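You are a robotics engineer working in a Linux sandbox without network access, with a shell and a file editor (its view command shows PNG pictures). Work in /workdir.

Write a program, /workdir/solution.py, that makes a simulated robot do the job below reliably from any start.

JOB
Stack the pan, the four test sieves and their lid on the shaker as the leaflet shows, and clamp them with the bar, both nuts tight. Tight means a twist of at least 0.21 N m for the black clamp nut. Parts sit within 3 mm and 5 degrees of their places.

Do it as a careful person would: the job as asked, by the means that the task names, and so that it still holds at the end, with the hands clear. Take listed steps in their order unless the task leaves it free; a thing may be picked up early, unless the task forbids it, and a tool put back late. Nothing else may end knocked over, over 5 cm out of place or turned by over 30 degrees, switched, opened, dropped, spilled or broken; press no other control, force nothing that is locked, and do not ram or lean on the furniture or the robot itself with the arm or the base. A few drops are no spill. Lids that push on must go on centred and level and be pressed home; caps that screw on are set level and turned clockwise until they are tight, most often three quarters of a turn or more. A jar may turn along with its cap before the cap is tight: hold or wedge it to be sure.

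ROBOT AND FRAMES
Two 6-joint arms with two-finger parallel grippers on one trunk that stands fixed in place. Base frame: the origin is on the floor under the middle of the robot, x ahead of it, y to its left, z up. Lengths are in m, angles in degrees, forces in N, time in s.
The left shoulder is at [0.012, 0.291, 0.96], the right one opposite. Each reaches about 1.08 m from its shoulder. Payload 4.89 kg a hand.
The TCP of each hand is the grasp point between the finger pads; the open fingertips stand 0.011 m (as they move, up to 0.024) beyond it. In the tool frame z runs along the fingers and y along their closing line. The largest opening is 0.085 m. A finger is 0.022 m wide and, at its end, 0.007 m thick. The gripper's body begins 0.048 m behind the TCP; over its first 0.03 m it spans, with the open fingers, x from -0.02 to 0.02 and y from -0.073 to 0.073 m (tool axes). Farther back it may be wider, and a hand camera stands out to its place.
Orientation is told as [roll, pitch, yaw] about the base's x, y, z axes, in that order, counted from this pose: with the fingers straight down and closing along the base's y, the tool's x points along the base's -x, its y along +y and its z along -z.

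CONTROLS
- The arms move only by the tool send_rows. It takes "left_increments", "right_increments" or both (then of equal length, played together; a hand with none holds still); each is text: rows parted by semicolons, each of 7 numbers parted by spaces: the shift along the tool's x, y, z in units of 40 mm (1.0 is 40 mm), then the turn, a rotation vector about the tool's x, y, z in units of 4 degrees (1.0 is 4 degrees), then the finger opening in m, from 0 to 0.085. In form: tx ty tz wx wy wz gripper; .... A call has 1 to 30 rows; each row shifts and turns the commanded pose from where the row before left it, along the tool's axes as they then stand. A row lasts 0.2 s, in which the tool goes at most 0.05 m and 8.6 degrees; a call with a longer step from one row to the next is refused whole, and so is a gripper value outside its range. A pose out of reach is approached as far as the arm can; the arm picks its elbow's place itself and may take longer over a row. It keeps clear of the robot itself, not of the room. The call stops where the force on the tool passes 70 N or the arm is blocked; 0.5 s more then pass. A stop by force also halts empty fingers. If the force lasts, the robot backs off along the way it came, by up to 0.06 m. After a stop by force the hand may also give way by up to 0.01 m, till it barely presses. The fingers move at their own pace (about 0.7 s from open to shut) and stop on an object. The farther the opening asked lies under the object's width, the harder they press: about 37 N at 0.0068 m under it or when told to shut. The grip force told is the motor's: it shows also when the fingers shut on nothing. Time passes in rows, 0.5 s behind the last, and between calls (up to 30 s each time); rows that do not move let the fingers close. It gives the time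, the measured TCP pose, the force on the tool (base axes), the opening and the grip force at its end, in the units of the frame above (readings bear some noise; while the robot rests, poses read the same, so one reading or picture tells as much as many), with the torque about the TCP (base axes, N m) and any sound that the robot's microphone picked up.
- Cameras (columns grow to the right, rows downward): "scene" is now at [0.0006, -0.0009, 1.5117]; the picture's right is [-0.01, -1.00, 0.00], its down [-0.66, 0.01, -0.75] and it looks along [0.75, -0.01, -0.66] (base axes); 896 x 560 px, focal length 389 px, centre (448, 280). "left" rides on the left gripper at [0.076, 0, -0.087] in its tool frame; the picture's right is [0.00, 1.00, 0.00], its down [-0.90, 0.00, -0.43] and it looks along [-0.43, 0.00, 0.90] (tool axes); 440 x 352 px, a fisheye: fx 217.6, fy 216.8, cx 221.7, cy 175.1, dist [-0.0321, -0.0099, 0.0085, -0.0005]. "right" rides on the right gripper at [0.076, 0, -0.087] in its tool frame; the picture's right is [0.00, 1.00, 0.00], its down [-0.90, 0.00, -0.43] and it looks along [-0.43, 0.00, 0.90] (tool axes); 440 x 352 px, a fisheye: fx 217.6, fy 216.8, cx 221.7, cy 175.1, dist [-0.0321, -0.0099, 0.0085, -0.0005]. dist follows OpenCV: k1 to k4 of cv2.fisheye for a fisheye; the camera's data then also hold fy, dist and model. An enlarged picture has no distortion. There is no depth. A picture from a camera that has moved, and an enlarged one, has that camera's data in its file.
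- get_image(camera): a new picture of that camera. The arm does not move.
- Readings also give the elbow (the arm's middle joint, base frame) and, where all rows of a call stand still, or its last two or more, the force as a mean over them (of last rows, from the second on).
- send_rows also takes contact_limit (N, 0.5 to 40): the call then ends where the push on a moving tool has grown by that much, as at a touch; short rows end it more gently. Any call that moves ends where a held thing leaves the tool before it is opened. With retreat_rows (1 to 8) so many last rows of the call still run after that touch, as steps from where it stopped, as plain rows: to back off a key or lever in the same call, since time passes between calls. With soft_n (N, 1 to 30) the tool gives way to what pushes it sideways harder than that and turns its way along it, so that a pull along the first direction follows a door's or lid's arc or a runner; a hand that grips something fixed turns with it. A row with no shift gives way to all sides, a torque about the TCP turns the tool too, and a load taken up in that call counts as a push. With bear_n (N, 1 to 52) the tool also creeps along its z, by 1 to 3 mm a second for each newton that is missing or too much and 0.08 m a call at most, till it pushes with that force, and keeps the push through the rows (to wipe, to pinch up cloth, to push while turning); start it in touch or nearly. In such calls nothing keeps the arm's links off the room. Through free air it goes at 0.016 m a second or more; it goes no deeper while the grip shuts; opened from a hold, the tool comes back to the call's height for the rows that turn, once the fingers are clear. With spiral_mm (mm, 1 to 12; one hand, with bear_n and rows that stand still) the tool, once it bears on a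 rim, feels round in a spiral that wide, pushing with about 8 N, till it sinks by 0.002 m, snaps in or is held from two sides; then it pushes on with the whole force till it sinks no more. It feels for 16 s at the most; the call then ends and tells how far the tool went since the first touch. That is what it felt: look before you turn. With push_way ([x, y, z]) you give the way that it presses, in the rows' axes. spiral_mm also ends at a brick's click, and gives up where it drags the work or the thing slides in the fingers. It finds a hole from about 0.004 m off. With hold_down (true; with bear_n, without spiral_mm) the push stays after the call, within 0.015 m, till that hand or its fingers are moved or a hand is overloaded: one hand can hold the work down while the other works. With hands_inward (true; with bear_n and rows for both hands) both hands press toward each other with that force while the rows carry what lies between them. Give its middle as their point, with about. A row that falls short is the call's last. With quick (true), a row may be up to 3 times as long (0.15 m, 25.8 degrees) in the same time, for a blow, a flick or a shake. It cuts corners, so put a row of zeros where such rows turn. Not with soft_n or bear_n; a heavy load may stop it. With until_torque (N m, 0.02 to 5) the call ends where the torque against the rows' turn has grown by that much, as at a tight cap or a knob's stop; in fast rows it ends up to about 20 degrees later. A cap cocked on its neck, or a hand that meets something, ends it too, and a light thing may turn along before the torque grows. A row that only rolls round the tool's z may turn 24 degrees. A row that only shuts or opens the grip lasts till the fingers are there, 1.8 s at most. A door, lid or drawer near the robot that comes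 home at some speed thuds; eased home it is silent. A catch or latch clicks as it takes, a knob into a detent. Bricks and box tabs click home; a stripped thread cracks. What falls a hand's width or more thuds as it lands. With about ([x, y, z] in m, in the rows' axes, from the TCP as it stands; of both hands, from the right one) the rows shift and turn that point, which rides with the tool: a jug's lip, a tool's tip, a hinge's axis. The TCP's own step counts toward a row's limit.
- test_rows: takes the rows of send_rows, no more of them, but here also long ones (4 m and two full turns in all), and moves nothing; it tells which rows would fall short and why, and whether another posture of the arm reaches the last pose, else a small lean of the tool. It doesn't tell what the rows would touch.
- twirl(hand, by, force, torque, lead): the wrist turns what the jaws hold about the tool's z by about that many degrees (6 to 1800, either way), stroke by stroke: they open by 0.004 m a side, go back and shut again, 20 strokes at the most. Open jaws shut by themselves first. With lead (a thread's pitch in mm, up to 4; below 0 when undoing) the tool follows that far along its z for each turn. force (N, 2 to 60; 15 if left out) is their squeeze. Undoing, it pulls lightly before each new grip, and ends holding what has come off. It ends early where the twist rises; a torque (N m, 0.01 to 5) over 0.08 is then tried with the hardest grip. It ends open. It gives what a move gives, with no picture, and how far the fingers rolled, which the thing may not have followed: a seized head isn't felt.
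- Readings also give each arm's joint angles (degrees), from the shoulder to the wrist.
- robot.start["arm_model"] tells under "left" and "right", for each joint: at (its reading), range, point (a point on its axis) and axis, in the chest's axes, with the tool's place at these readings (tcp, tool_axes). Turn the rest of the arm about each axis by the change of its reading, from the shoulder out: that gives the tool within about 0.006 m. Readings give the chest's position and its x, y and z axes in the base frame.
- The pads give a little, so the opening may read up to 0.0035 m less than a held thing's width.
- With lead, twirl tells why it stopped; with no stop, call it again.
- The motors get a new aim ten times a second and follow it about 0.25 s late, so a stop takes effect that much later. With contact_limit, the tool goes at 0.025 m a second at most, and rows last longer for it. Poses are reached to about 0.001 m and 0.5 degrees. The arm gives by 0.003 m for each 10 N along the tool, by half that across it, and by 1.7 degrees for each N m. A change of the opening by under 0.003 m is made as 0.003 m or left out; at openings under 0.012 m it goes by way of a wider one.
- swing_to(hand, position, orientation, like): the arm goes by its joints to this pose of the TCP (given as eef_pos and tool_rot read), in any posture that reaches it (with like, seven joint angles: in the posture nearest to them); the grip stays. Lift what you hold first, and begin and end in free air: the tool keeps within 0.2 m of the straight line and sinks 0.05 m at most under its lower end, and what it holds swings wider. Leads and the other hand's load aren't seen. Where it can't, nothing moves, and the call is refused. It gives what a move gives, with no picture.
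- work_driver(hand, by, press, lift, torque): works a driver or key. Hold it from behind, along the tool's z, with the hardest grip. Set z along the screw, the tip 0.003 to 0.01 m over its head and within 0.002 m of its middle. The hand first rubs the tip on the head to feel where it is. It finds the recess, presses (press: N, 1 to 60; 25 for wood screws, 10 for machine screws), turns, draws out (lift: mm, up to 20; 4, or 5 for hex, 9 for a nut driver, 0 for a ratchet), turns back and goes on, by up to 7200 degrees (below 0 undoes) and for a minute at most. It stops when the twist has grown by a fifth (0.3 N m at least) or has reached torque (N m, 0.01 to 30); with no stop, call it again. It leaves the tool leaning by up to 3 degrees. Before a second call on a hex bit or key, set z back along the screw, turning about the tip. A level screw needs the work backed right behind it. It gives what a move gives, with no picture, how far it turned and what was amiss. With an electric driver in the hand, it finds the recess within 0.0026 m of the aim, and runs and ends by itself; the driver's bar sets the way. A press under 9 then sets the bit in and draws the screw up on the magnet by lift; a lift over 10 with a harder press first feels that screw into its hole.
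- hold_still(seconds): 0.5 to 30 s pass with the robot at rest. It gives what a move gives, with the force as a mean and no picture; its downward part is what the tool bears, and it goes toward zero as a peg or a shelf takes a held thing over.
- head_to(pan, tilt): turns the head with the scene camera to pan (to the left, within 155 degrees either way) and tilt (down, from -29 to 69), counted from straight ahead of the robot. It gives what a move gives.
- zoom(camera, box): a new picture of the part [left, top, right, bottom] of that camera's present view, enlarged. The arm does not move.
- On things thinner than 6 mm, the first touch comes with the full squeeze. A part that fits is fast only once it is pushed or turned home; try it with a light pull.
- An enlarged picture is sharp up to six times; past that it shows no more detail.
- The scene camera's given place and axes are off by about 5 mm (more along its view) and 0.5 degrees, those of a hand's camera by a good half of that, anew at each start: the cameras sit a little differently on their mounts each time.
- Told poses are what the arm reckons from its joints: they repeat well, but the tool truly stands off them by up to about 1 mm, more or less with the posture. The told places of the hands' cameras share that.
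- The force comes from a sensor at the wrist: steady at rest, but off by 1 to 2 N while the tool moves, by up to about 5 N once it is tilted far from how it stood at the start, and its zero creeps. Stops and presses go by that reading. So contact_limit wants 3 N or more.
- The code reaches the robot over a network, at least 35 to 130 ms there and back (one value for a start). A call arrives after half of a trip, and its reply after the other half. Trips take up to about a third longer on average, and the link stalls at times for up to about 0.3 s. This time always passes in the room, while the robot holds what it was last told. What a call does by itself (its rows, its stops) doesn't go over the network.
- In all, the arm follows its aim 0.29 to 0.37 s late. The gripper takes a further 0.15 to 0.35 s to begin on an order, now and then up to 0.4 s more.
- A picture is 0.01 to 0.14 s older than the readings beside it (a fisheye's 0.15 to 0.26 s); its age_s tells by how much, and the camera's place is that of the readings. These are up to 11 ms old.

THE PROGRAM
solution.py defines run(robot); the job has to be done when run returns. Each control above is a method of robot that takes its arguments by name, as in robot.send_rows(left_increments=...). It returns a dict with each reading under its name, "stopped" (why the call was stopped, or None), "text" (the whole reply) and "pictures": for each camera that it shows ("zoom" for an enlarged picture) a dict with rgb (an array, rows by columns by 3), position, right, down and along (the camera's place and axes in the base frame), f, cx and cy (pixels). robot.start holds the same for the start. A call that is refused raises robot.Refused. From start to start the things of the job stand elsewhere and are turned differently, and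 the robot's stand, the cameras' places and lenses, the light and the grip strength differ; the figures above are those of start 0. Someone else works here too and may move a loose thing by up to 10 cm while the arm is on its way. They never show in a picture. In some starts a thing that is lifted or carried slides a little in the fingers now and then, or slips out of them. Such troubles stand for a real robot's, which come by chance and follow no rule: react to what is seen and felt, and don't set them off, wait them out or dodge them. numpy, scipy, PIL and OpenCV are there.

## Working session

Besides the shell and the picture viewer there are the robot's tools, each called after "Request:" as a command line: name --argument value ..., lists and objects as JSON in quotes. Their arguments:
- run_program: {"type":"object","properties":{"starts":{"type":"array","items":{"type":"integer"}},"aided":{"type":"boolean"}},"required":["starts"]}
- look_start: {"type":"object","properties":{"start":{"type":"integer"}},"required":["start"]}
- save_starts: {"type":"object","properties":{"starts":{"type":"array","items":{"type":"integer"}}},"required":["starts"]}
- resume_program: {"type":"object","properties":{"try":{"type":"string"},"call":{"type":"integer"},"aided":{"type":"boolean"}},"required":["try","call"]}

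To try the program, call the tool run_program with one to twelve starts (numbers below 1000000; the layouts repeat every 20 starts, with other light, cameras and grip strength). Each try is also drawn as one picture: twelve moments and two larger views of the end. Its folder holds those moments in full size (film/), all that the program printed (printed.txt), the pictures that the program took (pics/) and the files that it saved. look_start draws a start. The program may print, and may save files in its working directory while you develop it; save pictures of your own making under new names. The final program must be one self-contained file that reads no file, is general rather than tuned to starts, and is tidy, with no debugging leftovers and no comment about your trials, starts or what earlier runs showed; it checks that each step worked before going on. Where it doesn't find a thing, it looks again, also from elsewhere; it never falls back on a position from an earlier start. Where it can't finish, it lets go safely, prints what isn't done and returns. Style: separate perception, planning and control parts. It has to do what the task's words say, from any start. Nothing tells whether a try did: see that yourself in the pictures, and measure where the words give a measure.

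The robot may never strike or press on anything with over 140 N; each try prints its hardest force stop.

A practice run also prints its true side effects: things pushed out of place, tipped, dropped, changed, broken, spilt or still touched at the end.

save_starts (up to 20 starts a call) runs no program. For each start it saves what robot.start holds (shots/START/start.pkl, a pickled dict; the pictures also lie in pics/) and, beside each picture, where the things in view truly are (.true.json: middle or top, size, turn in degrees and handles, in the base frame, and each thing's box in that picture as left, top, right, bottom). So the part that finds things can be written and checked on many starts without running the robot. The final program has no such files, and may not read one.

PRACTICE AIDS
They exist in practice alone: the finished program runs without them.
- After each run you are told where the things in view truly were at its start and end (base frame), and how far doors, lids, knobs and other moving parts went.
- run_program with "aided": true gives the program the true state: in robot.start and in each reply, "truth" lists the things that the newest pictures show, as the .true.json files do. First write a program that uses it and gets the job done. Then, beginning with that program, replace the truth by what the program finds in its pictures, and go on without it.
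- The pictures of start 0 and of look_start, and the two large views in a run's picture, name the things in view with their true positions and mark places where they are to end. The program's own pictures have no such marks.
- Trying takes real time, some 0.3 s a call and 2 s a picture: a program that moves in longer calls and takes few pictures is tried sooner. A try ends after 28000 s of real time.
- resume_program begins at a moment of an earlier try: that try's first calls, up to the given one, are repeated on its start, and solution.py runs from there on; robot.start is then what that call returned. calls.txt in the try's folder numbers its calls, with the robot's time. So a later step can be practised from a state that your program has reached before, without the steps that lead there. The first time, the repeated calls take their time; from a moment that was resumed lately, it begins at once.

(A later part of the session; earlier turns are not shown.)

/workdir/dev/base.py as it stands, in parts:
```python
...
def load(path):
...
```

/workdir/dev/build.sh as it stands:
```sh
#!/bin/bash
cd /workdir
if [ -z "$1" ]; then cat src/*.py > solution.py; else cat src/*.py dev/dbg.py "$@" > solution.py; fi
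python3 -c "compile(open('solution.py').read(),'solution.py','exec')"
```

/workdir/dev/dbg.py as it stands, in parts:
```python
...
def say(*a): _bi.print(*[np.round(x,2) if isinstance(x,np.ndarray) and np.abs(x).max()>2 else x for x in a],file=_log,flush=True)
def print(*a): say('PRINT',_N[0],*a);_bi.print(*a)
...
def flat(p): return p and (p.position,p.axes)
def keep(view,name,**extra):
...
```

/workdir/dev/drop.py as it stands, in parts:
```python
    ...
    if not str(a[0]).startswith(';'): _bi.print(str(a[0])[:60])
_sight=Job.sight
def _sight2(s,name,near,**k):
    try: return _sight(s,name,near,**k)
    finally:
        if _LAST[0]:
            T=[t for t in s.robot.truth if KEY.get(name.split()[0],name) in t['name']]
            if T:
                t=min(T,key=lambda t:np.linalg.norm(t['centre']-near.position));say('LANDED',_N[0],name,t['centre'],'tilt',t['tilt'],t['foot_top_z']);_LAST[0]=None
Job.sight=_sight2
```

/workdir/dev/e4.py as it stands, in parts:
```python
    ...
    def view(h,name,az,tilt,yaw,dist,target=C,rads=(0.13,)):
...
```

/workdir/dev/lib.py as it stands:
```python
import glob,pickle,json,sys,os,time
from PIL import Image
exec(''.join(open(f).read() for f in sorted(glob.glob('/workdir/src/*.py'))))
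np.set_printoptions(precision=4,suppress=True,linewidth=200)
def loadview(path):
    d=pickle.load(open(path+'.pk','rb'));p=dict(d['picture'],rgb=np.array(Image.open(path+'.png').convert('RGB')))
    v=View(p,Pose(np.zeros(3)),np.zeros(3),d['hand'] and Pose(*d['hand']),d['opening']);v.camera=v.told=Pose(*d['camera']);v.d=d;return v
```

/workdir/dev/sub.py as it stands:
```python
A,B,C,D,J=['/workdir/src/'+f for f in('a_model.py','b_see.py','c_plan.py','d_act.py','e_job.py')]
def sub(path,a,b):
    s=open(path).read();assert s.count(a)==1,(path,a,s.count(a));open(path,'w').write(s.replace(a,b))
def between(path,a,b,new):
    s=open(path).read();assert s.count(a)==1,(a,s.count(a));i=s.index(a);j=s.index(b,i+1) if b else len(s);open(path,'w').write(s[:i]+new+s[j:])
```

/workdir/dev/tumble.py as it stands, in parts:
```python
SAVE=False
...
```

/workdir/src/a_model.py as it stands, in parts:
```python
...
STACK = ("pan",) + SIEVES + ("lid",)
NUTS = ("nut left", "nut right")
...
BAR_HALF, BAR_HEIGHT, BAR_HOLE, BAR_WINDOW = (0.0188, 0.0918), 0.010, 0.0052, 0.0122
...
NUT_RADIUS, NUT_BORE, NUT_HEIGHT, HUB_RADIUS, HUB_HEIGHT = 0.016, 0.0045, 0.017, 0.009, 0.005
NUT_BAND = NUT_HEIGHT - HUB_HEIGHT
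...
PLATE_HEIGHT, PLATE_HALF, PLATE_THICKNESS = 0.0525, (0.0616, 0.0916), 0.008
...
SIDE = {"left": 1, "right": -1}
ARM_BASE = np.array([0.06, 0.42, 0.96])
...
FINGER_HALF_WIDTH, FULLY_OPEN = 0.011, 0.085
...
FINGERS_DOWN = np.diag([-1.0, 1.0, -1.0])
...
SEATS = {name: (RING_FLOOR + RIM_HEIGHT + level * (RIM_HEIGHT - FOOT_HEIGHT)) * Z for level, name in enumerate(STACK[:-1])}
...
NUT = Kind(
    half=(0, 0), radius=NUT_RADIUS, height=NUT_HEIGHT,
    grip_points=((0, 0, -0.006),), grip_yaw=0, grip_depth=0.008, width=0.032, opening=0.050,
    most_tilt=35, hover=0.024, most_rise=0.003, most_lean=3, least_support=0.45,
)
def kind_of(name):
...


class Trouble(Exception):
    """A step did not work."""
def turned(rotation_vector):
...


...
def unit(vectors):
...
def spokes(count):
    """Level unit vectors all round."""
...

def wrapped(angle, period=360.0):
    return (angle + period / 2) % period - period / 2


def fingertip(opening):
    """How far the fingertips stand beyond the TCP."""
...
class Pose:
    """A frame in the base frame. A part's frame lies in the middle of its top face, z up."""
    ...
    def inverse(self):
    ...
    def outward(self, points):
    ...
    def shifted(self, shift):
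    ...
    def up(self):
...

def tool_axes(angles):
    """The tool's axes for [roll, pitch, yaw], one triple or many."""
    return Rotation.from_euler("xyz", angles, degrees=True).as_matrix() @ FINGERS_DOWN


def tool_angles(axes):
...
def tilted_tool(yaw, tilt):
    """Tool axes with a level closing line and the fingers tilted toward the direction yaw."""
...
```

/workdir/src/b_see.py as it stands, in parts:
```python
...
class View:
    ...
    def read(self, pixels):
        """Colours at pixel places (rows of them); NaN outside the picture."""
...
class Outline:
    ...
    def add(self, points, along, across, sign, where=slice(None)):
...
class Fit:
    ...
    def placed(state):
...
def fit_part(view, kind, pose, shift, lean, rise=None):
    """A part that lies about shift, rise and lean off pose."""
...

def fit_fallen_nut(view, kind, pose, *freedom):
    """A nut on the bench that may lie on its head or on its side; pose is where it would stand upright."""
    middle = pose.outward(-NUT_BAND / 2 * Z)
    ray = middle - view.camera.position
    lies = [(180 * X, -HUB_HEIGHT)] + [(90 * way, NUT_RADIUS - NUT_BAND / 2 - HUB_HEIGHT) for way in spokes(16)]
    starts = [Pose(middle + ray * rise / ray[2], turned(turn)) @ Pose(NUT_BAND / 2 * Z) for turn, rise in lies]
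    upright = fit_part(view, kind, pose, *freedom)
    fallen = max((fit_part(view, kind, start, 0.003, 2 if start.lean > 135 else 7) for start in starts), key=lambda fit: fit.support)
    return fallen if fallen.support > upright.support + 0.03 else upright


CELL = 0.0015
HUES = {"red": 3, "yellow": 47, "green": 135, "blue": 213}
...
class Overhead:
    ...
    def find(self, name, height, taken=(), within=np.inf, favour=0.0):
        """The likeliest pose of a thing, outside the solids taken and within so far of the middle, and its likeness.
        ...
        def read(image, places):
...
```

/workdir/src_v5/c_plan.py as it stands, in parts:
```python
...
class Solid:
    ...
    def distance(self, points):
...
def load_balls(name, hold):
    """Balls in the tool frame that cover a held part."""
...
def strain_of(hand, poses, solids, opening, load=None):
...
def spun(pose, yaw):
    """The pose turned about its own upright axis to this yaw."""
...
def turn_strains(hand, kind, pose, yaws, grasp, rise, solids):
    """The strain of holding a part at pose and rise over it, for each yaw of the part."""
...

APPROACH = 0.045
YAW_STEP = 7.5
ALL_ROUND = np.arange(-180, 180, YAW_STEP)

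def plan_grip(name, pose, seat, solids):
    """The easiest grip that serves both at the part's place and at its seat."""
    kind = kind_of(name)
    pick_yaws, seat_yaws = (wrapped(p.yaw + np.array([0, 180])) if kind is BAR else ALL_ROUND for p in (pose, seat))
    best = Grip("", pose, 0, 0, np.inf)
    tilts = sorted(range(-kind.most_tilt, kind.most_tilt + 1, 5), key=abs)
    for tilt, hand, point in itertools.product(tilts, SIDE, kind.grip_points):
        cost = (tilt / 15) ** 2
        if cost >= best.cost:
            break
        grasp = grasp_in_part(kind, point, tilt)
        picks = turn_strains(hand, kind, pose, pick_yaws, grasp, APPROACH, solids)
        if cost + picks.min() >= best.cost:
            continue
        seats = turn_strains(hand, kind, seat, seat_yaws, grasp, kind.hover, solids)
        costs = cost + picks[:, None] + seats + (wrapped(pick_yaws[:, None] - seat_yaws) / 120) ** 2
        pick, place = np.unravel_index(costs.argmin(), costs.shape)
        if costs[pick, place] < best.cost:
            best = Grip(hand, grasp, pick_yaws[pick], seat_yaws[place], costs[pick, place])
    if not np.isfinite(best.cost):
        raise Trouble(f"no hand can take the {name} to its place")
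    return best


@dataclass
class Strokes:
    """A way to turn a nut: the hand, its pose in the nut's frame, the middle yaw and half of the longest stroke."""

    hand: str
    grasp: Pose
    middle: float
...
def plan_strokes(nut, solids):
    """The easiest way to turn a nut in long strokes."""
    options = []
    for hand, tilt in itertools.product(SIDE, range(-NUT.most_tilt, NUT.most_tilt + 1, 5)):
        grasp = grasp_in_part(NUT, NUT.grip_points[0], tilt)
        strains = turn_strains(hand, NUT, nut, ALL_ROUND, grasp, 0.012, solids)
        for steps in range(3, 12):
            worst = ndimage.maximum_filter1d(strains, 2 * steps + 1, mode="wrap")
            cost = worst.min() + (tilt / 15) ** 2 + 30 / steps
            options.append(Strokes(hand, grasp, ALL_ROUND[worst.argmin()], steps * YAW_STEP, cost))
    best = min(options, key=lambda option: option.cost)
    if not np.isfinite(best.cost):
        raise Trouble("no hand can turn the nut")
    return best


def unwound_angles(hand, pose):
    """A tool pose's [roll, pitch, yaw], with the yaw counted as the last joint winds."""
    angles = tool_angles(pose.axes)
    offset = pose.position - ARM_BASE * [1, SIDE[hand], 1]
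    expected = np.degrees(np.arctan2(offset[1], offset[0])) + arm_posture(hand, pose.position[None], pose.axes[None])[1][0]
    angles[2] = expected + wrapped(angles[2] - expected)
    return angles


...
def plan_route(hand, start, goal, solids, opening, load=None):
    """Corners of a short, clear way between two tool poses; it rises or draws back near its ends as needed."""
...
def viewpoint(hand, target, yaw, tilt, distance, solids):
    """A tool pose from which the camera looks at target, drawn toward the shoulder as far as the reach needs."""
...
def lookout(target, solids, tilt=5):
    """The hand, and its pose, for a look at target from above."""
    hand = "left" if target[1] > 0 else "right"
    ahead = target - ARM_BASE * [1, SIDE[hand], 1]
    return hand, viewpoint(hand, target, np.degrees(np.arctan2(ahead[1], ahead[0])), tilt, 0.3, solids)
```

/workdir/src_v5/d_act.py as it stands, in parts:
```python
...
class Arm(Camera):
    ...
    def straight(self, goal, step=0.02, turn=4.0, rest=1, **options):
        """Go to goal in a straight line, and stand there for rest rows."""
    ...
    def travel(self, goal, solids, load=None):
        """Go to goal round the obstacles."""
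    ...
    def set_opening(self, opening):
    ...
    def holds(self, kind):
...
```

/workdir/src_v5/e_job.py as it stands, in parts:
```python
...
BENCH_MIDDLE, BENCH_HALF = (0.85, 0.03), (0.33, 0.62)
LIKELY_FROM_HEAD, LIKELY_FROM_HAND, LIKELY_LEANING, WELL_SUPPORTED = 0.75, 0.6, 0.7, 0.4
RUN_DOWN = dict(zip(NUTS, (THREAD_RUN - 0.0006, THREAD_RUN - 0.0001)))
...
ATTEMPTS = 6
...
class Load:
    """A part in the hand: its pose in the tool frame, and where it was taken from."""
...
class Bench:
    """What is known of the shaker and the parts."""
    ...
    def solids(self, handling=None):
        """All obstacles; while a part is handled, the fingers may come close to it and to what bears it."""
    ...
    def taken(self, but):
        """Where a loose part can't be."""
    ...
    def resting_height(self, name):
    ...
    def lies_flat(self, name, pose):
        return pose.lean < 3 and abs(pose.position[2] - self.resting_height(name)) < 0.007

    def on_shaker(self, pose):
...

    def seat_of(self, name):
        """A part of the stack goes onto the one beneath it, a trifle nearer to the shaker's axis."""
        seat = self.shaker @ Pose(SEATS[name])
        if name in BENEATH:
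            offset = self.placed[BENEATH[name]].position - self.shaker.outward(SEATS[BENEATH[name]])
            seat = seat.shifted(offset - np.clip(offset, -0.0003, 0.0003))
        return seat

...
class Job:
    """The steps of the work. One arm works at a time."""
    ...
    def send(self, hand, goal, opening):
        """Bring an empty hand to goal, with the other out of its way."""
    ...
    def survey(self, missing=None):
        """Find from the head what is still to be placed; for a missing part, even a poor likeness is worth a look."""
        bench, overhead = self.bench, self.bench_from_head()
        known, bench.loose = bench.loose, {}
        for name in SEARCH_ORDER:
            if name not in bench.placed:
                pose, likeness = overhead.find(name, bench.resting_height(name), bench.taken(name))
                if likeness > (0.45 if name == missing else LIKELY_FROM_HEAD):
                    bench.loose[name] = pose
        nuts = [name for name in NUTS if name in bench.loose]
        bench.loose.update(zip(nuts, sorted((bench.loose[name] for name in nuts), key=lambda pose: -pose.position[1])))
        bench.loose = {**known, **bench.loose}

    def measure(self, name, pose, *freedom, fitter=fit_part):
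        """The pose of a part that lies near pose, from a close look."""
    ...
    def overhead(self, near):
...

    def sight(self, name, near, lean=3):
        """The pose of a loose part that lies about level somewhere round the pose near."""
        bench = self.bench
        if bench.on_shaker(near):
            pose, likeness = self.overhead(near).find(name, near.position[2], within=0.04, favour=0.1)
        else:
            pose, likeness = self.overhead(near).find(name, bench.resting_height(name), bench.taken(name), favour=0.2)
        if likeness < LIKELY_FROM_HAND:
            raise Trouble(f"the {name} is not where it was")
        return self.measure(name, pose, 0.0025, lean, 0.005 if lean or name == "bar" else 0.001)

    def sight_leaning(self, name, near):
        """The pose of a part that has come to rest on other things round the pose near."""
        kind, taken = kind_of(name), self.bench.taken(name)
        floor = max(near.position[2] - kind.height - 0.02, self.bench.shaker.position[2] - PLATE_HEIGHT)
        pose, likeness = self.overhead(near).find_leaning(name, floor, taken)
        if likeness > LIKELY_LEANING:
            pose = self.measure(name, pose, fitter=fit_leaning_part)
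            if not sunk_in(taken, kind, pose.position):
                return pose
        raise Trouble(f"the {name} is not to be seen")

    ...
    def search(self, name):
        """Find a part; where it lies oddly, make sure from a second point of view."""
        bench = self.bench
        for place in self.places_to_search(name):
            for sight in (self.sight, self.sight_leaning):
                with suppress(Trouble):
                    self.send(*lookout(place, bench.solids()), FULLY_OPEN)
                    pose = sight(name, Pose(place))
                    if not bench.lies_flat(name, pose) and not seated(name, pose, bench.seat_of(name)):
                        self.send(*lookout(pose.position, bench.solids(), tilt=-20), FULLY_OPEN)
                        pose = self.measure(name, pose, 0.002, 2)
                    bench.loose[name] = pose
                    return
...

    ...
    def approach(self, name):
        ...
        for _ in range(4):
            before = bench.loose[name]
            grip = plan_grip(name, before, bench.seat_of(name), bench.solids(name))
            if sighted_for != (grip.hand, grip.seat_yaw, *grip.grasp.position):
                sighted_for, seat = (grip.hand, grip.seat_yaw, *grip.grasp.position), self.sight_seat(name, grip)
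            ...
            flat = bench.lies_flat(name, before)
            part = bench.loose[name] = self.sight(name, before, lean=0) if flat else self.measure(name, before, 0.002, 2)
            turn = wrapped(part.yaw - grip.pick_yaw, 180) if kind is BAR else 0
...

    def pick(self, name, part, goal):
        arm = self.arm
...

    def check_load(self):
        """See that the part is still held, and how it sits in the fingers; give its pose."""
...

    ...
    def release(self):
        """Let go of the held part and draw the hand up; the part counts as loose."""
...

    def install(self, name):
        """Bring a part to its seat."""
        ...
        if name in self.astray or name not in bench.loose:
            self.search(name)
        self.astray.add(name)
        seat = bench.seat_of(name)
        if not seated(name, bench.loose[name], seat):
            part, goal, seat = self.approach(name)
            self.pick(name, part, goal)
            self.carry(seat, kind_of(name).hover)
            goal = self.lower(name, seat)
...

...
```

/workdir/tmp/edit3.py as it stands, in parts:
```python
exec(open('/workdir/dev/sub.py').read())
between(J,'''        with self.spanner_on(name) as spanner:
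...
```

View /workdir/tmp/a.png

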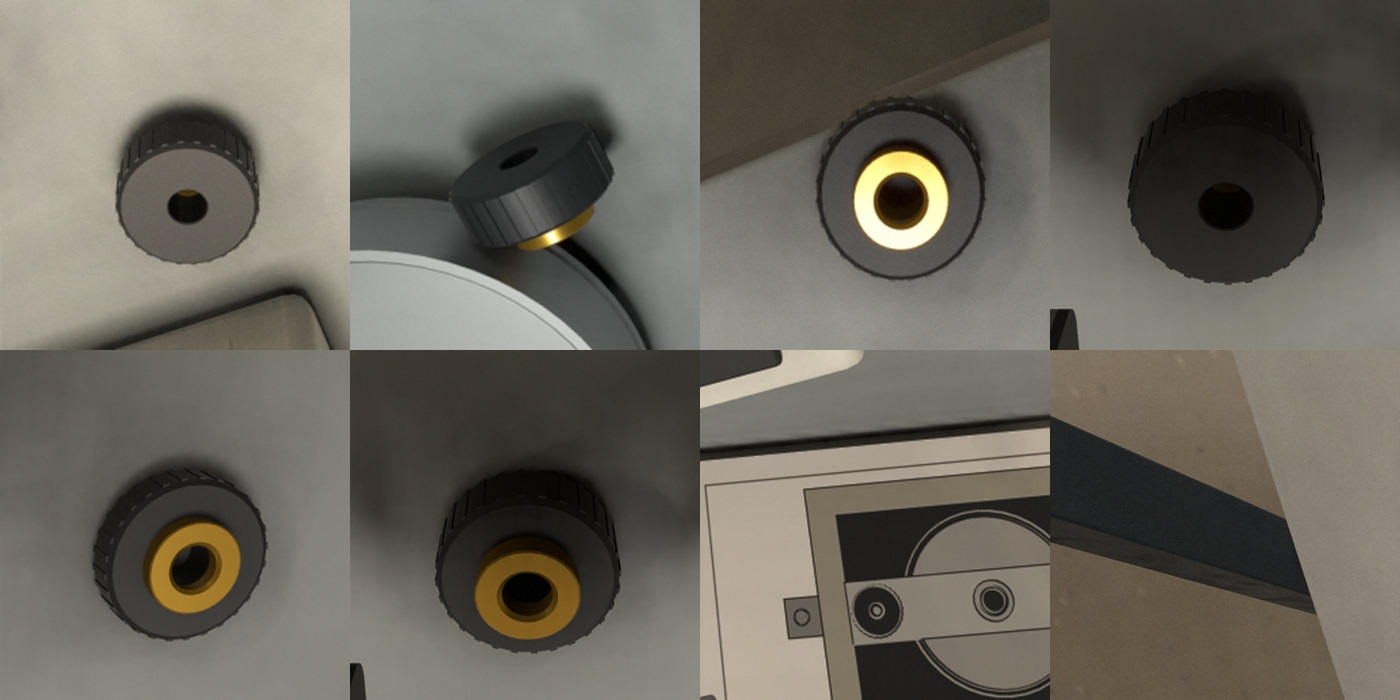

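```bash
cd /workdir; cat > tmp/ed.py <<'E'
exec(open('/workdir/dev/sub.py').read())
between(B,'def fit_fallen_nut','CELL = 0.0015','''def fit_fallen_nut(view, kind, pose):
    """A nut that lies on its head, its hub or its side; pose is where it would stand upright."""
    middle = nut_middle(pose)
    ray = middle - view.camera.position

    def fit_lying(turn, lean):
        axes = turned(turn)
        rise = nut_middle_height(axes[2, 2]) - nut_middle_height(1)
        return fit_part(view, kind, Pose(middle + ray * rise / ray[2], axes) @ Pose(NUT_BAND / 2 * Z), 0.003, lean)

    on_head = fit_lying(180 * X, 2)
    if on_head.support > 0.5:
        return on_head
    return max((fit_lying(turn, 7) for turn in (0 * Z, *90 * spokes(16))), key=lambda fit: fit.support)


''')
sub(A,'''def tool_axes(angles):''','''def nut_middle(pose):
    return pose.outward(-NUT_BAND / 2 * Z)


def nut_middle_height(uprightness):
    """Over the bench, for a nut on its head (-1), its side (0) or its hub (1)."""
    return np.interp(uprightness, (-1, 0, 1), (NUT_BAND / 2, NUT_RADIUS, NUT_BAND / 2 + HUB_HEIGHT))


def tool_axes(angles):''')
sub(A,'''def wrapped(angle''','''def bearing_of(vector):
    return np.degrees(np.arctan2(vector[1], vector[0]))


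def wrapped(angle''')
sub(C,'''    expected = np.degrees(np.arctan2(offset[1], offset[0])) + arm_posture''','''    expected = bearing_of(offset) + arm_posture''')
sub(C,'''    ahead = target - ARM_BASE * [1, SIDE[hand], 1]
    return hand, viewpoint(hand, target, np.degrees(np.arctan2(ahead[1], ahead[0])), tilt, 0.3, solids)''','''    return hand, viewpoint(hand, target, bearing_of(target - ARM_BASE * [1, SIDE[hand], 1]), tilt, 0.3, solids)''')
sub(C,'''    """The easiest grip that serves both at the part's place and at its seat."""''','''    """The easiest grip that serves both at the part's place and at its seat; if there is none, its cost is infinite."""''')
sub(C,'''    if not np.isfinite(best.cost):
        raise Trouble(f"no hand can take the {name} to its place")
    return best
''','''    return best


def easiest(options, task):
    best = min(options, key=lambda option: option.cost)
    if not np.isfinite(best.cost):
        raise Trouble(f"no hand can {task}")
    return best
''')
sub(C,'''    best = min(options, key=lambda option: option.cost)
    if not np.isfinite(best.cost):
        raise Trouble("no hand can turn the nut")
    return best
''','''    return easiest(options, "turn the nut")


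@dataclass
class Shift:
    """A way to move a fallen part into a better position: the hand and its poses at both ends."""

    hand: str
    start: Pose
    end: Pose
    cost: float


def plan_drag(bar, solids):
    """Draw the bar along its length into the open, with a corner of the shut fingers in its window."""
    options = []
    for hand, turn, length in itertools.product(SIDE, (0, 180), (-0.2, -0.16, 0.16, 0.2)):
        axes = tilted_tool(bar.yaw + turn, 35)
        start = Pose(bar.outward(-BAR_HEIGHT / 2 * Z) - axes @ (FINGER_HALF_WIDTH - 0.002, 0, fingertip(0)), axes)
        way = np.sign(length) * unit(bar.axes[:, 1] * [1, 1, 0])
        steps = np.linspace(0, abs(length), 12)[:, None] * way
        nose = bar.position + BAR_HALF[1] * way + steps[1:]
        room = min(solid.distance(nose).min() for solid in solids if not solid.handled) - BAR_HALF[0]
        cost = strain_of(hand, [start.shifted(step) for step in steps], solids, 0).mean() + 300 * max(0.02 - room, 0)
        options.append(Shift(hand, start, start.shifted(steps[-1]), cost))
    return easiest(options, "draw out the bar")


def plan_tipping(nut, spots, solids):
    """Tip a nut by a quarter turn about the closing line, and set it down at one of the spots.

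    From its head it comes onto its side, and from there onto its hub; if the hand has no room for that, onto its head.
    """
    facing_way = np.array([bearing_of(nut.up)])
    ways = [(ALL_ROUND, 0)] if abs(nut.up[2]) > 0.7 else [(facing_way + 180, 1), (facing_way, -1)]
    lying, quarter, options = Pose(nut_middle(nut)), Pose(0 * Z, turned(90 * Y)), []
    for hand, axes, (yaws, outcome), spot in itertools.product(SIDE, (tilted_tool(0, 38), tilted_tool(180, -52)), ways, spots):
        before, after = nut_middle_height([round(nut.up[2]), outcome]) - (FINGER_HALF_WIDTH - 0.001)
        grasp = Pose(after * X - before * Z - axes[:, 2] * fingertip(NUT.width), axes)
        resting = Pose(spot + nut_middle_height(outcome) * Z)
        picks = turn_strains(hand, NUT, lying, yaws, grasp, APPROACH, solids)
        puts = sum(turn_strains(hand, NUT, resting, ALL_ROUND, g, APPROACH, solids) for g in (quarter @ grasp, grasp))
        start, end = spun(lying, yaws[picks.argmin()]) @ grasp, spun(resting, ALL_ROUND[puts.argmin()]) @ quarter @ grasp
        options.append(Shift(hand, start, end, picks.min() + puts.min() + 30 * (outcome < 0)))
    return easiest(options, "tip the nut")
''')
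sub(J,'''        return pose.lean < 3 and abs(''','''        return pose.lean < max(3, kind_of(name).most_lean) and abs(''')
sub(J,'''    def seat_of(self, name):''','''    def open_spots(self):
        return self.shaker.outward([(-0.13, y, -PLATE_HEIGHT) for y in (-0.34, -0.26, 0.26, 0.34)])

    def seat_of(self, name):''')
between(J,'    def sight(self, name, near, lean=3):','    def sight_leaning','''    def spot(self, name, near, likely=LIKELY_FROM_HAND):
        """The rough pose of a loose part that lies about level somewhere round the pose near."""
        bench = self.bench
        if bench.on_shaker(near):
            pose, likeness = self.overhead(near).find(name, near.position[2], within=0.04, favour=0.1)
        else:
            pose, likeness = self.overhead(near).find(name, bench.resting_height(name), bench.taken(name), favour=0.2)
        if likeness < likely:
            raise Trouble(f"the {name} is not where it was")
        return pose

    def sight_flat(self, name, near):
        """The pose of a part that lies flat round the pose near, where someone may have moved it."""
        return self.measure(name, self.spot(name, near), 0.0025, 0, 0.005 if name == "bar" else 0.001)

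    def sight_fallen(self, name, near):
        """The pose of a part that has fallen round the pose near."""
        if name in NUTS and not self.bench.on_shaker(near):
            return self.measure(name, self.spot(name, near, POSSIBLE), fitter=fit_fallen_nut)
        return self.measure(name, self.spot(name, near), fitter=fit_leaning_part)

''')
sub(J,"for sight in (self.sight, self.sight_leaning):","for sight in (self.sight_fallen, self.sight_leaning):")
sub(J,"self.sight(name, before, lean=0) if flat","self.sight_flat(name, before) if flat")
sub(J,"(0.45 if name == missing","(POSSIBLE if name == missing")
sub(J,"LIKELY_FROM_HEAD, LIKELY_FROM_HAND, LIKELY_LEANING, WELL_SUPPORTED = 0.75, 0.6, 0.7, 0.4","LIKELY_FROM_HEAD, LIKELY_FROM_HAND, LIKELY_LEANING, POSSIBLE = 0.75, 0.6, 0.7, 0.45\nWELL_SUPPORTED = 0.4")
sub(J,'''            grip = plan_grip(name, before, bench.seat_of(name), bench.solids(name))
''','''            grip = easiest([plan_grip(name, before, bench.seat_of(name), bench.solids(name))], f"take the {name} to its place")
''')
between(J,'    def pick(self, name, part, goal):','    def check_load','''    def pick(self, name, part, goal, up):
        """Come down on a part against the direction up, grip it at goal and lift it."""
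        arm = self.arm
        stopped = arm.straight(goal.shifted(0.033 * up), step=0.008, rest=0, contact_limit=6)
        if stopped or arm.straight(goal, step=0.005, contact_limit=6):
            raise Trouble(f"the fingers met something on their way to the {name}")
        arm.set_opening(0)
        if not arm.holds(kind_of(name)):
            raise Trouble(f"the fingers missed the {name}")
        self.load = Load(name, arm.pose.inverse() @ part, part)
        del self.bench.loose[name]
        arm.straight(goal.shifted(APPROACH * Z), step=0.012)

''')
sub(J,'''            self.pick(name, part, goal)
''','''            self.pick(name, part, goal, part.up)
            self.check_load()
''')
sub(J,'''            self.search(name)
        self.astray.add(name)
''','''            self.recover(name)
        self.astray.add(name)
''')
sub(J,'''    def install(self, name):''','''    def drag_bar(self):
        bench = self.bench
        drag = plan_drag(bench.loose["bar"], bench.solids("bar"))
        self.send(drag.hand, drag.start.shifted(APPROACH * Z), 0)
        arm = self.arm
        if not arm.straight(drag.start, step=0.004, contact_limit=6):
            arm.straight(drag.end, step=0.005, contact_limit=12)
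            bench.loose["bar"] = bench.loose["bar"].shifted(arm.pose.position - drag.start.position)
        arm.rise(APPROACH, rest=2)

    def tip_nut(self, name):
        bench, nut = self.bench, self.bench.loose[name]
        tipping = plan_tipping(nut, bench.open_spots(), bench.solids(name))
        self.send(tipping.hand, tipping.start.shifted(APPROACH * Z), NUT.opening)
        seen = self.measure(name, nut, 0.002, 2)
        self.pick(name, seen, tipping.start.shifted(nut_middle(seen) - nut_middle(nut)), Z)
        self.arm.travel(tipping.end.shifted(APPROACH * Z), bench.solids(), load_balls(name, self.load.hold))
        self.arm.straight(tipping.end.shifted(-0.001 * Z), step=0.004, contact_limit=6)
        self.release()

    def recover(self, name):
        """Find a part that has gone astray, and bring it into a position from which it can be taken to its seat."""
        bench = self.bench
        for _ in range(4):
            self.search(name)
            pose = bench.loose[name]
            on_bench = pose.position[2] < bench.shaker.position[2]
            if name in NUTS and pose.lean > 45:
                self.tip_nut(name)
            elif name == "bar" and on_bench and plan_grip(name, pose, bench.seat_of(name), bench.solids(name)).cost > 12:
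                self.drag_bar()
            else:
                return
        raise Trouble(f"the {name} lies so that it cannot be taken")

    def install(self, name):''')
E
python3 tmp/ed.py
python3 - <<'E'
exec(open('/workdir/dev/lib.py').read())
b=Bench();b.shaker=Pose(np.array([.875,.05,.7925]))
for n in STACK+('bar',): b.placed[n]=b.shaker@Pose(SEATS[n])
rng=np.random.default_rng(0);t=time.time()
for k in range(24):
    xy=np.array([rng.uniform(.62,.78),rng.uniform(-.25,.35)]);side=k%3>0
    ax=turned(rng.uniform(0,360)*Z)@turned((90 if side else 180)*X)
    nut=Pose(np.array([*xy,.74+(.016 if side else .006)]),ax)@Pose(.006*Z);b.loose={'nut left':nut}
    try:
        p=plan_tipping(nut,b.open_spots(),b.solids('nut left'));after=p.end@p.start.inverse()@nut
        s='%s cost %.1f -> lean %.0f at %s'%(p.hand,p.cost,after.lean,nut_middle(after))+str(np.round(tool_angles(p.start.axes)))+str(np.round(tool_angles(p.end.axes)))
        plan_route(p.hand,Pose(np.array([.5,.58*SIDE[p.hand],1.12]),FINGERS_DOWN),p.start.shifted(APPROACH*Z),b.solids(),.05)
        hold=p.start.inverse()@nut;del b.loose['nut left']
        plan_route(p.hand,p.start.shifted(APPROACH*Z),p.end.shifted(APPROACH*Z),b.solids(),.032,load_balls('nut left',hold))
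    except Trouble as e: s=str(e)
    print(xy,'side %.0f'%bearing_of(nut.up) if side else 'head',s)
print((time.time()-t)/24)
del b.placed['bar']
for x in(.73,.745,.757,.765,.775):
  for yaw in (0,8,-15):
    bar=Pose(np.array([x,.054,.75]),turned(yaw*Z));b.loose={'bar':bar,'nut left':Pose(np.array([.749,.221,.757])),'nut right':Pose(np.array([.655,-.09,.757]))}
    g=plan_grip('bar',bar,b.seat_of('bar'),b.solids('bar'))
    try:
        p=plan_drag(bar,b.solids('bar'));d=p.end.position-p.start.position;b.loose['bar']=bar.shifted(d)
        print(x,yaw,'grip %.1f'%g.cost,p.hand,'%.1f'%p.cost,d,np.round(tool_angles(p.start.axes)),'then %.1f'%plan_grip('bar',b.loose['bar'],b.seat_of('bar'),b.solids('bar')).cost)
    except Trouble as e: print(x,yaw,e)
E
```

```text
[ 0.7219 -0.0881] head left cost 0.0 -> lean 90 at [0.745 0.31  0.756][ -0. -38. -82.][  0.  52. -97.]
[0.6226 0.238 ] side -121 left cost 0.0 -> lean 0 at [0.745 0.31  0.751][  0. -38.  59.][  0.  52. -97.]
[0.7171 0.1877] side 106 left cost 0.0 -> lean 0 at [0.745 0.31  0.751][ -0. -38. -74.][-0. 52. 37.]
[0.7696 0.2395] head left cost 0.0 -> lean 90 at [0.745 0.31  0.756][   0.  -38. -105.][-0. 52. 37.]
[ 0.7572 -0.2298] side 173 left cost 0.0 -> lean 0 at [0.745 0.31  0.751][ -0. -38.  -7.][  0.  52. -97.]
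[0.6481 0.2679] side 105 left cost 0.0 -> lean 0 at [0.745 0.31  0.751][  0. -38. -75.][  0.  52. -97.]
[0.668  0.0036] head left cost 0.0 -> lean 90 at [0.745 0.31  0.756][   0.  -38. -120.][  0.  52. -97.]
[0.6399 0.1524] side 143 left cost 0.0 -> lean 0 at [0.745 0.31  0.751][  0. -38. -37.][  0.  52. -97.]
[ 0.7185 -0.0198] side -91 right cost 0.0 -> lean 0 at [ 0.745 -0.29   0.751][  0. -38.  89.][  0.  52. -97.]
[0.7769 0.1613] head right cost 0.0 -> lean 90 at [ 0.745 -0.29   0.756][  0.  52. 150.][  0. -38.  53.]
[ 0.7302 -0.0166] side -41 right cost 4.8 -> lean 0 at [ 0.745 -0.29   0.751][  0. -38. 139.][  0.  52. -97.]
[0.7354 0.0652] side 22 left cost 30.2 -> lean 180 at [0.745 0.31  0.746][  0. -38.  22.][  0.  52. -97.]
[0.6977 0.2837] head left cost 0.0 -> lean 90 at [0.745 0.31  0.756][  0. -38. -97.][-0. 52. 37.]
[0.6772 0.0929] side 26 left cost 30.2 -> lean 180 at [0.745 0.31  0.746][  0. -38.  26.][  0.  52. -97.]
[ 0.7151 -0.0473] side 51 left cost 30.2 -> lean 180 at [0.745 0.31  0.746][ -0. -38.  51.][  0.  52. -97.]
[ 0.7624 -0.1137] head left cost 0.0 -> lean 90 at [0.745 0.31  0.756][  0. -38. -30.][  0.  52. -97.]
[0.6334 0.2496] side -167 left cost 0.0 -> lean 0 at [0.745 0.31  0.751][ -0. -38.  13.][  0.  52. -97.]
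[0.6583 0.2759] side -69 right cost 0.0 -> lean 0 at [ 0.745 -0.29   0.751][  0. -38. 111.][  0.  52. -97.]
[ 0.6738 -0.1598] head left cost 0.0 -> lean 90 at [0.745 0.31  0.756][   0.  -38. -120.][  0.  52. -97.]
[ 0.7474 -0.1116] side -71 right cost 0.0 -> lean 0 at [ 0.745 -0.29   0.751][ -0. -38. 109.][  0.  52. -75.]
[ 0.6847 -0.1309] side -57 right cost 0.0 -> lean 0 at [ 0.745 -0.29   0.751][ -0.  52. -57.][  0. -38.  53.]
[ 0.7129 -0.0708] head left cost 0.0 -> lean 90 at [0.745 0.31  0.756][  0. -38. -97.][  0.  52. -97.]
[0.6519 0.3153] side 41 left cost 0.0 -> lean 0 at [0.745 0.31  0.751][ 0. 52. 41.][  0. -38.  38.]
[0.6369 0.1275] side -116 left cost 0.0 -> lean 0 at [0.745 0.31  0.751][  0. -38.  64.][  0.  52. -97.]
0.26271963119506836
0.73 0 grip 3.8 left 0.0 [ 0.  -0.2  0. ] [  0. -35.   0.] then 2.2
0.73 8 grip 3.0 left 0.0 [ 0.0278 -0.1981  0.    ] [  0. -35.   8.] then 2.2
0.73 -15 grip 4.4 left 6.4 [-0.0414 -0.1545  0.    ] [  0. -35. -15.] then inf
0.745 0 grip inf left 0.0 [ 0.  -0.2  0. ] [  0. -35.   0.] then 2.2
0.745 8 grip inf left 0.6 [ 0.0278 -0.1981  0.    ] [  0. -35.   8.] then 2.2
0.745 -15 grip 9.1 left 1.6 [-0.0414 -0.1545  0.    ] [  0. -35. -15.] then inf
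0.757 0 grip inf left 0.0 [ 0.  -0.2  0. ] [  0. -35.   0.] then 2.2
0.757 8 grip inf left 4.8 [ 0.0278 -0.1981  0.    ] [  0. -35.   8.] then 2.2
0.757 -15 grip inf left 0.0 [-0.0518 -0.1932  0.    ] [  0. -35. -15.] then 3.8
0.765 0 grip inf left 2.2 [ 0.  -0.2  0. ] [  0. -35.   0.] then 2.2
0.765 8 grip inf left 8.8 [ 0.0278 -0.1981  0.    ] [  0. -35.   8.] then 2.2
0.765 -15 grip inf left 0.0 [-0.0518 -0.1932  0.    ] [  0. -35. -15.] then 2.7
0.775 0 grip inf left 7.0 [ 0.  -0.2  0. ] [  0. -35.   0.] then 2.2
0.775 8 no hand can draw out the bar
0.775 -15 grip inf left 0.5 [-0.0518 -0.1932  0.    ] [  0. -35. -15.] then 2.2
```

```bash
cd /workdir; cat > tmp/ed.py <<'E'
exec(open('/workdir/dev/sub.py').read())
sub(C,'def plan_drag(bar, solids):','def plan_drag(bar, seat, solids):')
sub(C,'''        options.append(Shift(hand, start, start.shifted(steps[-1]), cost))
''','''        cost += min(plan_grip("bar", bar.shifted(steps[-1]), seat, solids).cost, AWKWARD)
        options.append(Shift(hand, start, start.shifted(steps[-1]), cost))
''')
sub(C,'''APPROACH = 0.045
''','''APPROACH = 0.045
AWKWARD = 12
''')
sub(J,'plan_drag(bench.loose["bar"], bench.solids("bar"))','plan_drag(bench.loose["bar"], bench.seat_of("bar"), bench.solids("bar"))')
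sub(J,'.cost > 12:','.cost > AWKWARD:')
E
python3 tmp/ed.py
sed -i 's/^_sight=Job.sight$/_sight=Job.spot/; s/def _sight2(s,name,near,\*\*k):/def _sight2(s,name,near,*k):/; s/try: return _sight(s,name,near,\*\*k)/try: return _sight(s,name,near,*k)/; s/^Job.sight=_sight2/Job.spot=_sight2/' dev/drop.py
cat >> dev/dbg.py <<'E'
_ffn=fit_fallen_nut
def fit_fallen_nut(view,kind,pose):
    global _QUIET
    _QUIET=True;r=_ffn(view,kind,pose);_QUIET=False
    T=[t for t in _SPY[0].truth or [] if 'nut' in t['name']];t=T and min(T,key=lambda t:np.linalg.norm(t['centre']-r.pose.position))
    say('  nutfit',_N[0],'at',r.pose.position,'lean %.1f bearing %.0f sup %.2f'%(r.pose.lean,bearing_of(r.pose.up),r.support),t and (np.round((r.pose.outward(-.0085*Z)-t['centre'])*1000,1),t['tilt']))
    if SAVE: keep(view,'v%03d_fallen0'%_N[0],start=flat(pose),fit=flat(r.pose),freedom=None)
    return r
def _logplan(f):
    def g(*a):
        r=f(*a);say('SHIFT',r.hand,'cost %.1f'%r.cost,r.start.position,np.round(tool_angles(r.start.axes)),r.end.position,np.round(tool_angles(r.end.axes)));return r
    return g
plan_tipping=_logplan(plan_tipping)
def _plan_drag(*a,_p=_logplan(plan_drag)):
    global plan_grip
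    g,plan_grip=plan_grip,_pg
    try: return _p(*a)
    finally: plan_grip=g
plan_drag=_plan_drag
E
grep -H "== install bar" runs/037*/log.txt; ls runs/037_start100/state*; cat dev/short.py; ls dev; grep -l restored dev/*.py
```

```text
runs/037_start100/log.txt:== install bar from call 280
runs/037_start101/log.txt:== install bar from call 304
runs/037_start103/log.txt:== install bar from call 272
runs/037_start105/log.txt:== install bar from call 293
runs/037_start100/state_006.pk
runs/037_start100/state_024.pk
runs/037_start100/state_029.pk
runs/037_start100/state_070.pk
runs/037_start100/state_112.pk
runs/037_start100/state_155.pk
runs/037_start100/state_201.pk
runs/037_start100/state_240.pk
runs/037_start100/state_280.pk

Job.run_down=Job.tighten=lambda s,n:None
axis.py
ba.py
barlean.py
base.py
build.sh
cases.py
dbg.py
drop.py
e10.py
e11.py
e12.py
e13.py
e14.py
e2.py
e3.py
e4.py
e5.py
e6.py
e7.py
e8.py
e9.py
false.py
hist.py
jolt.py
landed.sh
lean.py
lib.py
mont.py
nuts.py
short.py
show.py
stats.py
sub.py
t1.py
t10.py
t11.py
t12.py
t2.py
t3.py
t4.py
t5.py
t6.py
t7.py
t8.py
t9.py
tumble.py
dev/dbg.py
dev/e7.py
dev/e8.py
dev/e9.py
```

```bash
cd /workdir; cat > dev/tip.py <<'E'

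_dropped.update({n:9 for n in STACK});ATTEMPTS=6;ROWS=(3,8)
_inst=Job.install;_done=set()
def _install(s,name):
    if name in NUTS and name not in _done:
        _done.add(name);s.astray.add(name);s.search(name);s.tip_nut(name)
        if name=='nut right':
            s.search(name);p=s.bench.loose[name]
            global plan_tipping
            pt=plan_tipping;plan_tipping=lambda n,*a:pt(n@Pose(-.012*Z,turned(180*X)),*a)
            try: s.tip_nut(name)
            finally: plan_tipping=pt
    return _inst(s,name)
Job.install=_install
E
dev/build.sh dev/drop.py dev/tip.py
```

```text
(no output)
```

Request:
run_program --starts '[100,103]' --aided true

```text
start 100: the program ran to its end; ended at 1084 s after 499 calls; force stops 0; side effects: none; picture: runs/039_start100/film.png
truly, at the start (base frame, m): steel catch pan middle [0.812, -0.174, 0.756], turned -88.0 degrees; blue test sieve middle [0.943, 0.441, 0.756], turned -90.0 degrees; green test sieve middle [0.849, -0.339, 0.756], turned -100.0 degrees; yellow test sieve middle [0.695, 0.302, 0.756], turned -99.0 degrees; red test sieve middle [0.927, 0.305, 0.756], turned -97.0 degrees; sieve lid middle [0.994, -0.167, 0.757], turned -74.0 degrees; clamp bar middle [0.696, 0.059, 0.758], turned -107.0 degrees; black clamp nut middle [0.795, 0.263, 0.748], turned 6.0 degrees; black clamp nut middle [0.655, -0.09, 0.748], turned 26.0 degrees; bar rest middle [0.696, 0.059, 0.746], turned -107.0 degrees
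truly, at the end (base frame, m): steel catch pan middle [0.876, 0.05, 0.81], turned -85.0 degrees; blue test sieve middle [0.876, 0.05, 0.835], turned -91.0 degrees; green test sieve middle [0.875, 0.05, 0.86], turned -99.0 degrees; yellow test sieve middle [0.876, 0.051, 0.885], turned -100.0 degrees; red test sieve middle [0.876, 0.05, 0.91], turned -101.0 degrees; sieve lid middle [0.875, 0.05, 0.936], turned -74.0 degrees; clamp bar middle [0.876, 0.051, 0.934], turned -90.0 degrees; black clamp nut middle [0.875, 0.124, 0.955], turned 24.0 degrees; black clamp nut middle [0.875, -0.024, 0.955], turned -43.0 degrees
the nut left is not tight; the nut right is not tight

start 103: the program ran to its end; ended at 1170 s after 578 calls; force stops 0; side effects: none; picture: runs/039_start103/film.png
truly, at the start (base frame, m): steel catch pan middle [0.803, -0.167, 0.756], turned -88.0 degrees; blue test sieve middle [0.919, 0.414, 0.756], turned -96.0 degrees; green test sieve middle [0.859, -0.299, 0.756], turned -88.0 degrees; yellow test sieve middle [0.723, 0.318, 0.756], turned -94.0 degrees; red test sieve middle [0.89, 0.273, 0.756], turned -100.0 degrees; sieve lid middle [1.028, -0.076, 0.757], turned -112.0 degrees; clamp bar middle [0.682, 0.056, 0.758], turned -103.0 degrees; black clamp nut middle [0.76, 0.19, 0.748], turned -29.0 degrees; black clamp nut middle [0.662, -0.112, 0.748], turned -18.0 degrees; bar rest middle [0.682, 0.056, 0.746], turned -103.0 degrees
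truly, at the end (base frame, m): steel catch pan middle [0.875, 0.05, 0.81], turned -88.0 degrees; blue test sieve middle [0.875, 0.051, 0.835], turned -96.0 degrees; green test sieve middle [0.874, 0.051, 0.86], turned -87.0 degrees; yellow test sieve middle [0.875, 0.05, 0.885], turned -90.0 degrees; red test sieve middle [0.876, 0.051, 0.91], turned -100.0 degrees; sieve lid middle [0.876, 0.051, 0.936], turned -112.0 degrees; clamp bar middle [0.876, 0.051, 0.934], turned -90.0 degrees; black clamp nut middle [0.875, 0.124, 0.955], turned -30.0 degrees; black clamp nut middle [0.875, -0.024, 0.955], turned 113.0 degrees
the nut left is not tight; the nut right is not tight
```

```bash
cd /workdir; for s in 100 103; do echo S$s; sed -n '/== install bar/,$p' runs/039_start$s/log.txt | grep -E "DROP|LANDED|SHIFT|nutfit|leanfit|PRINT|==|find|leaning" | cut -c1-170; done
```

```text
S100
S103
```

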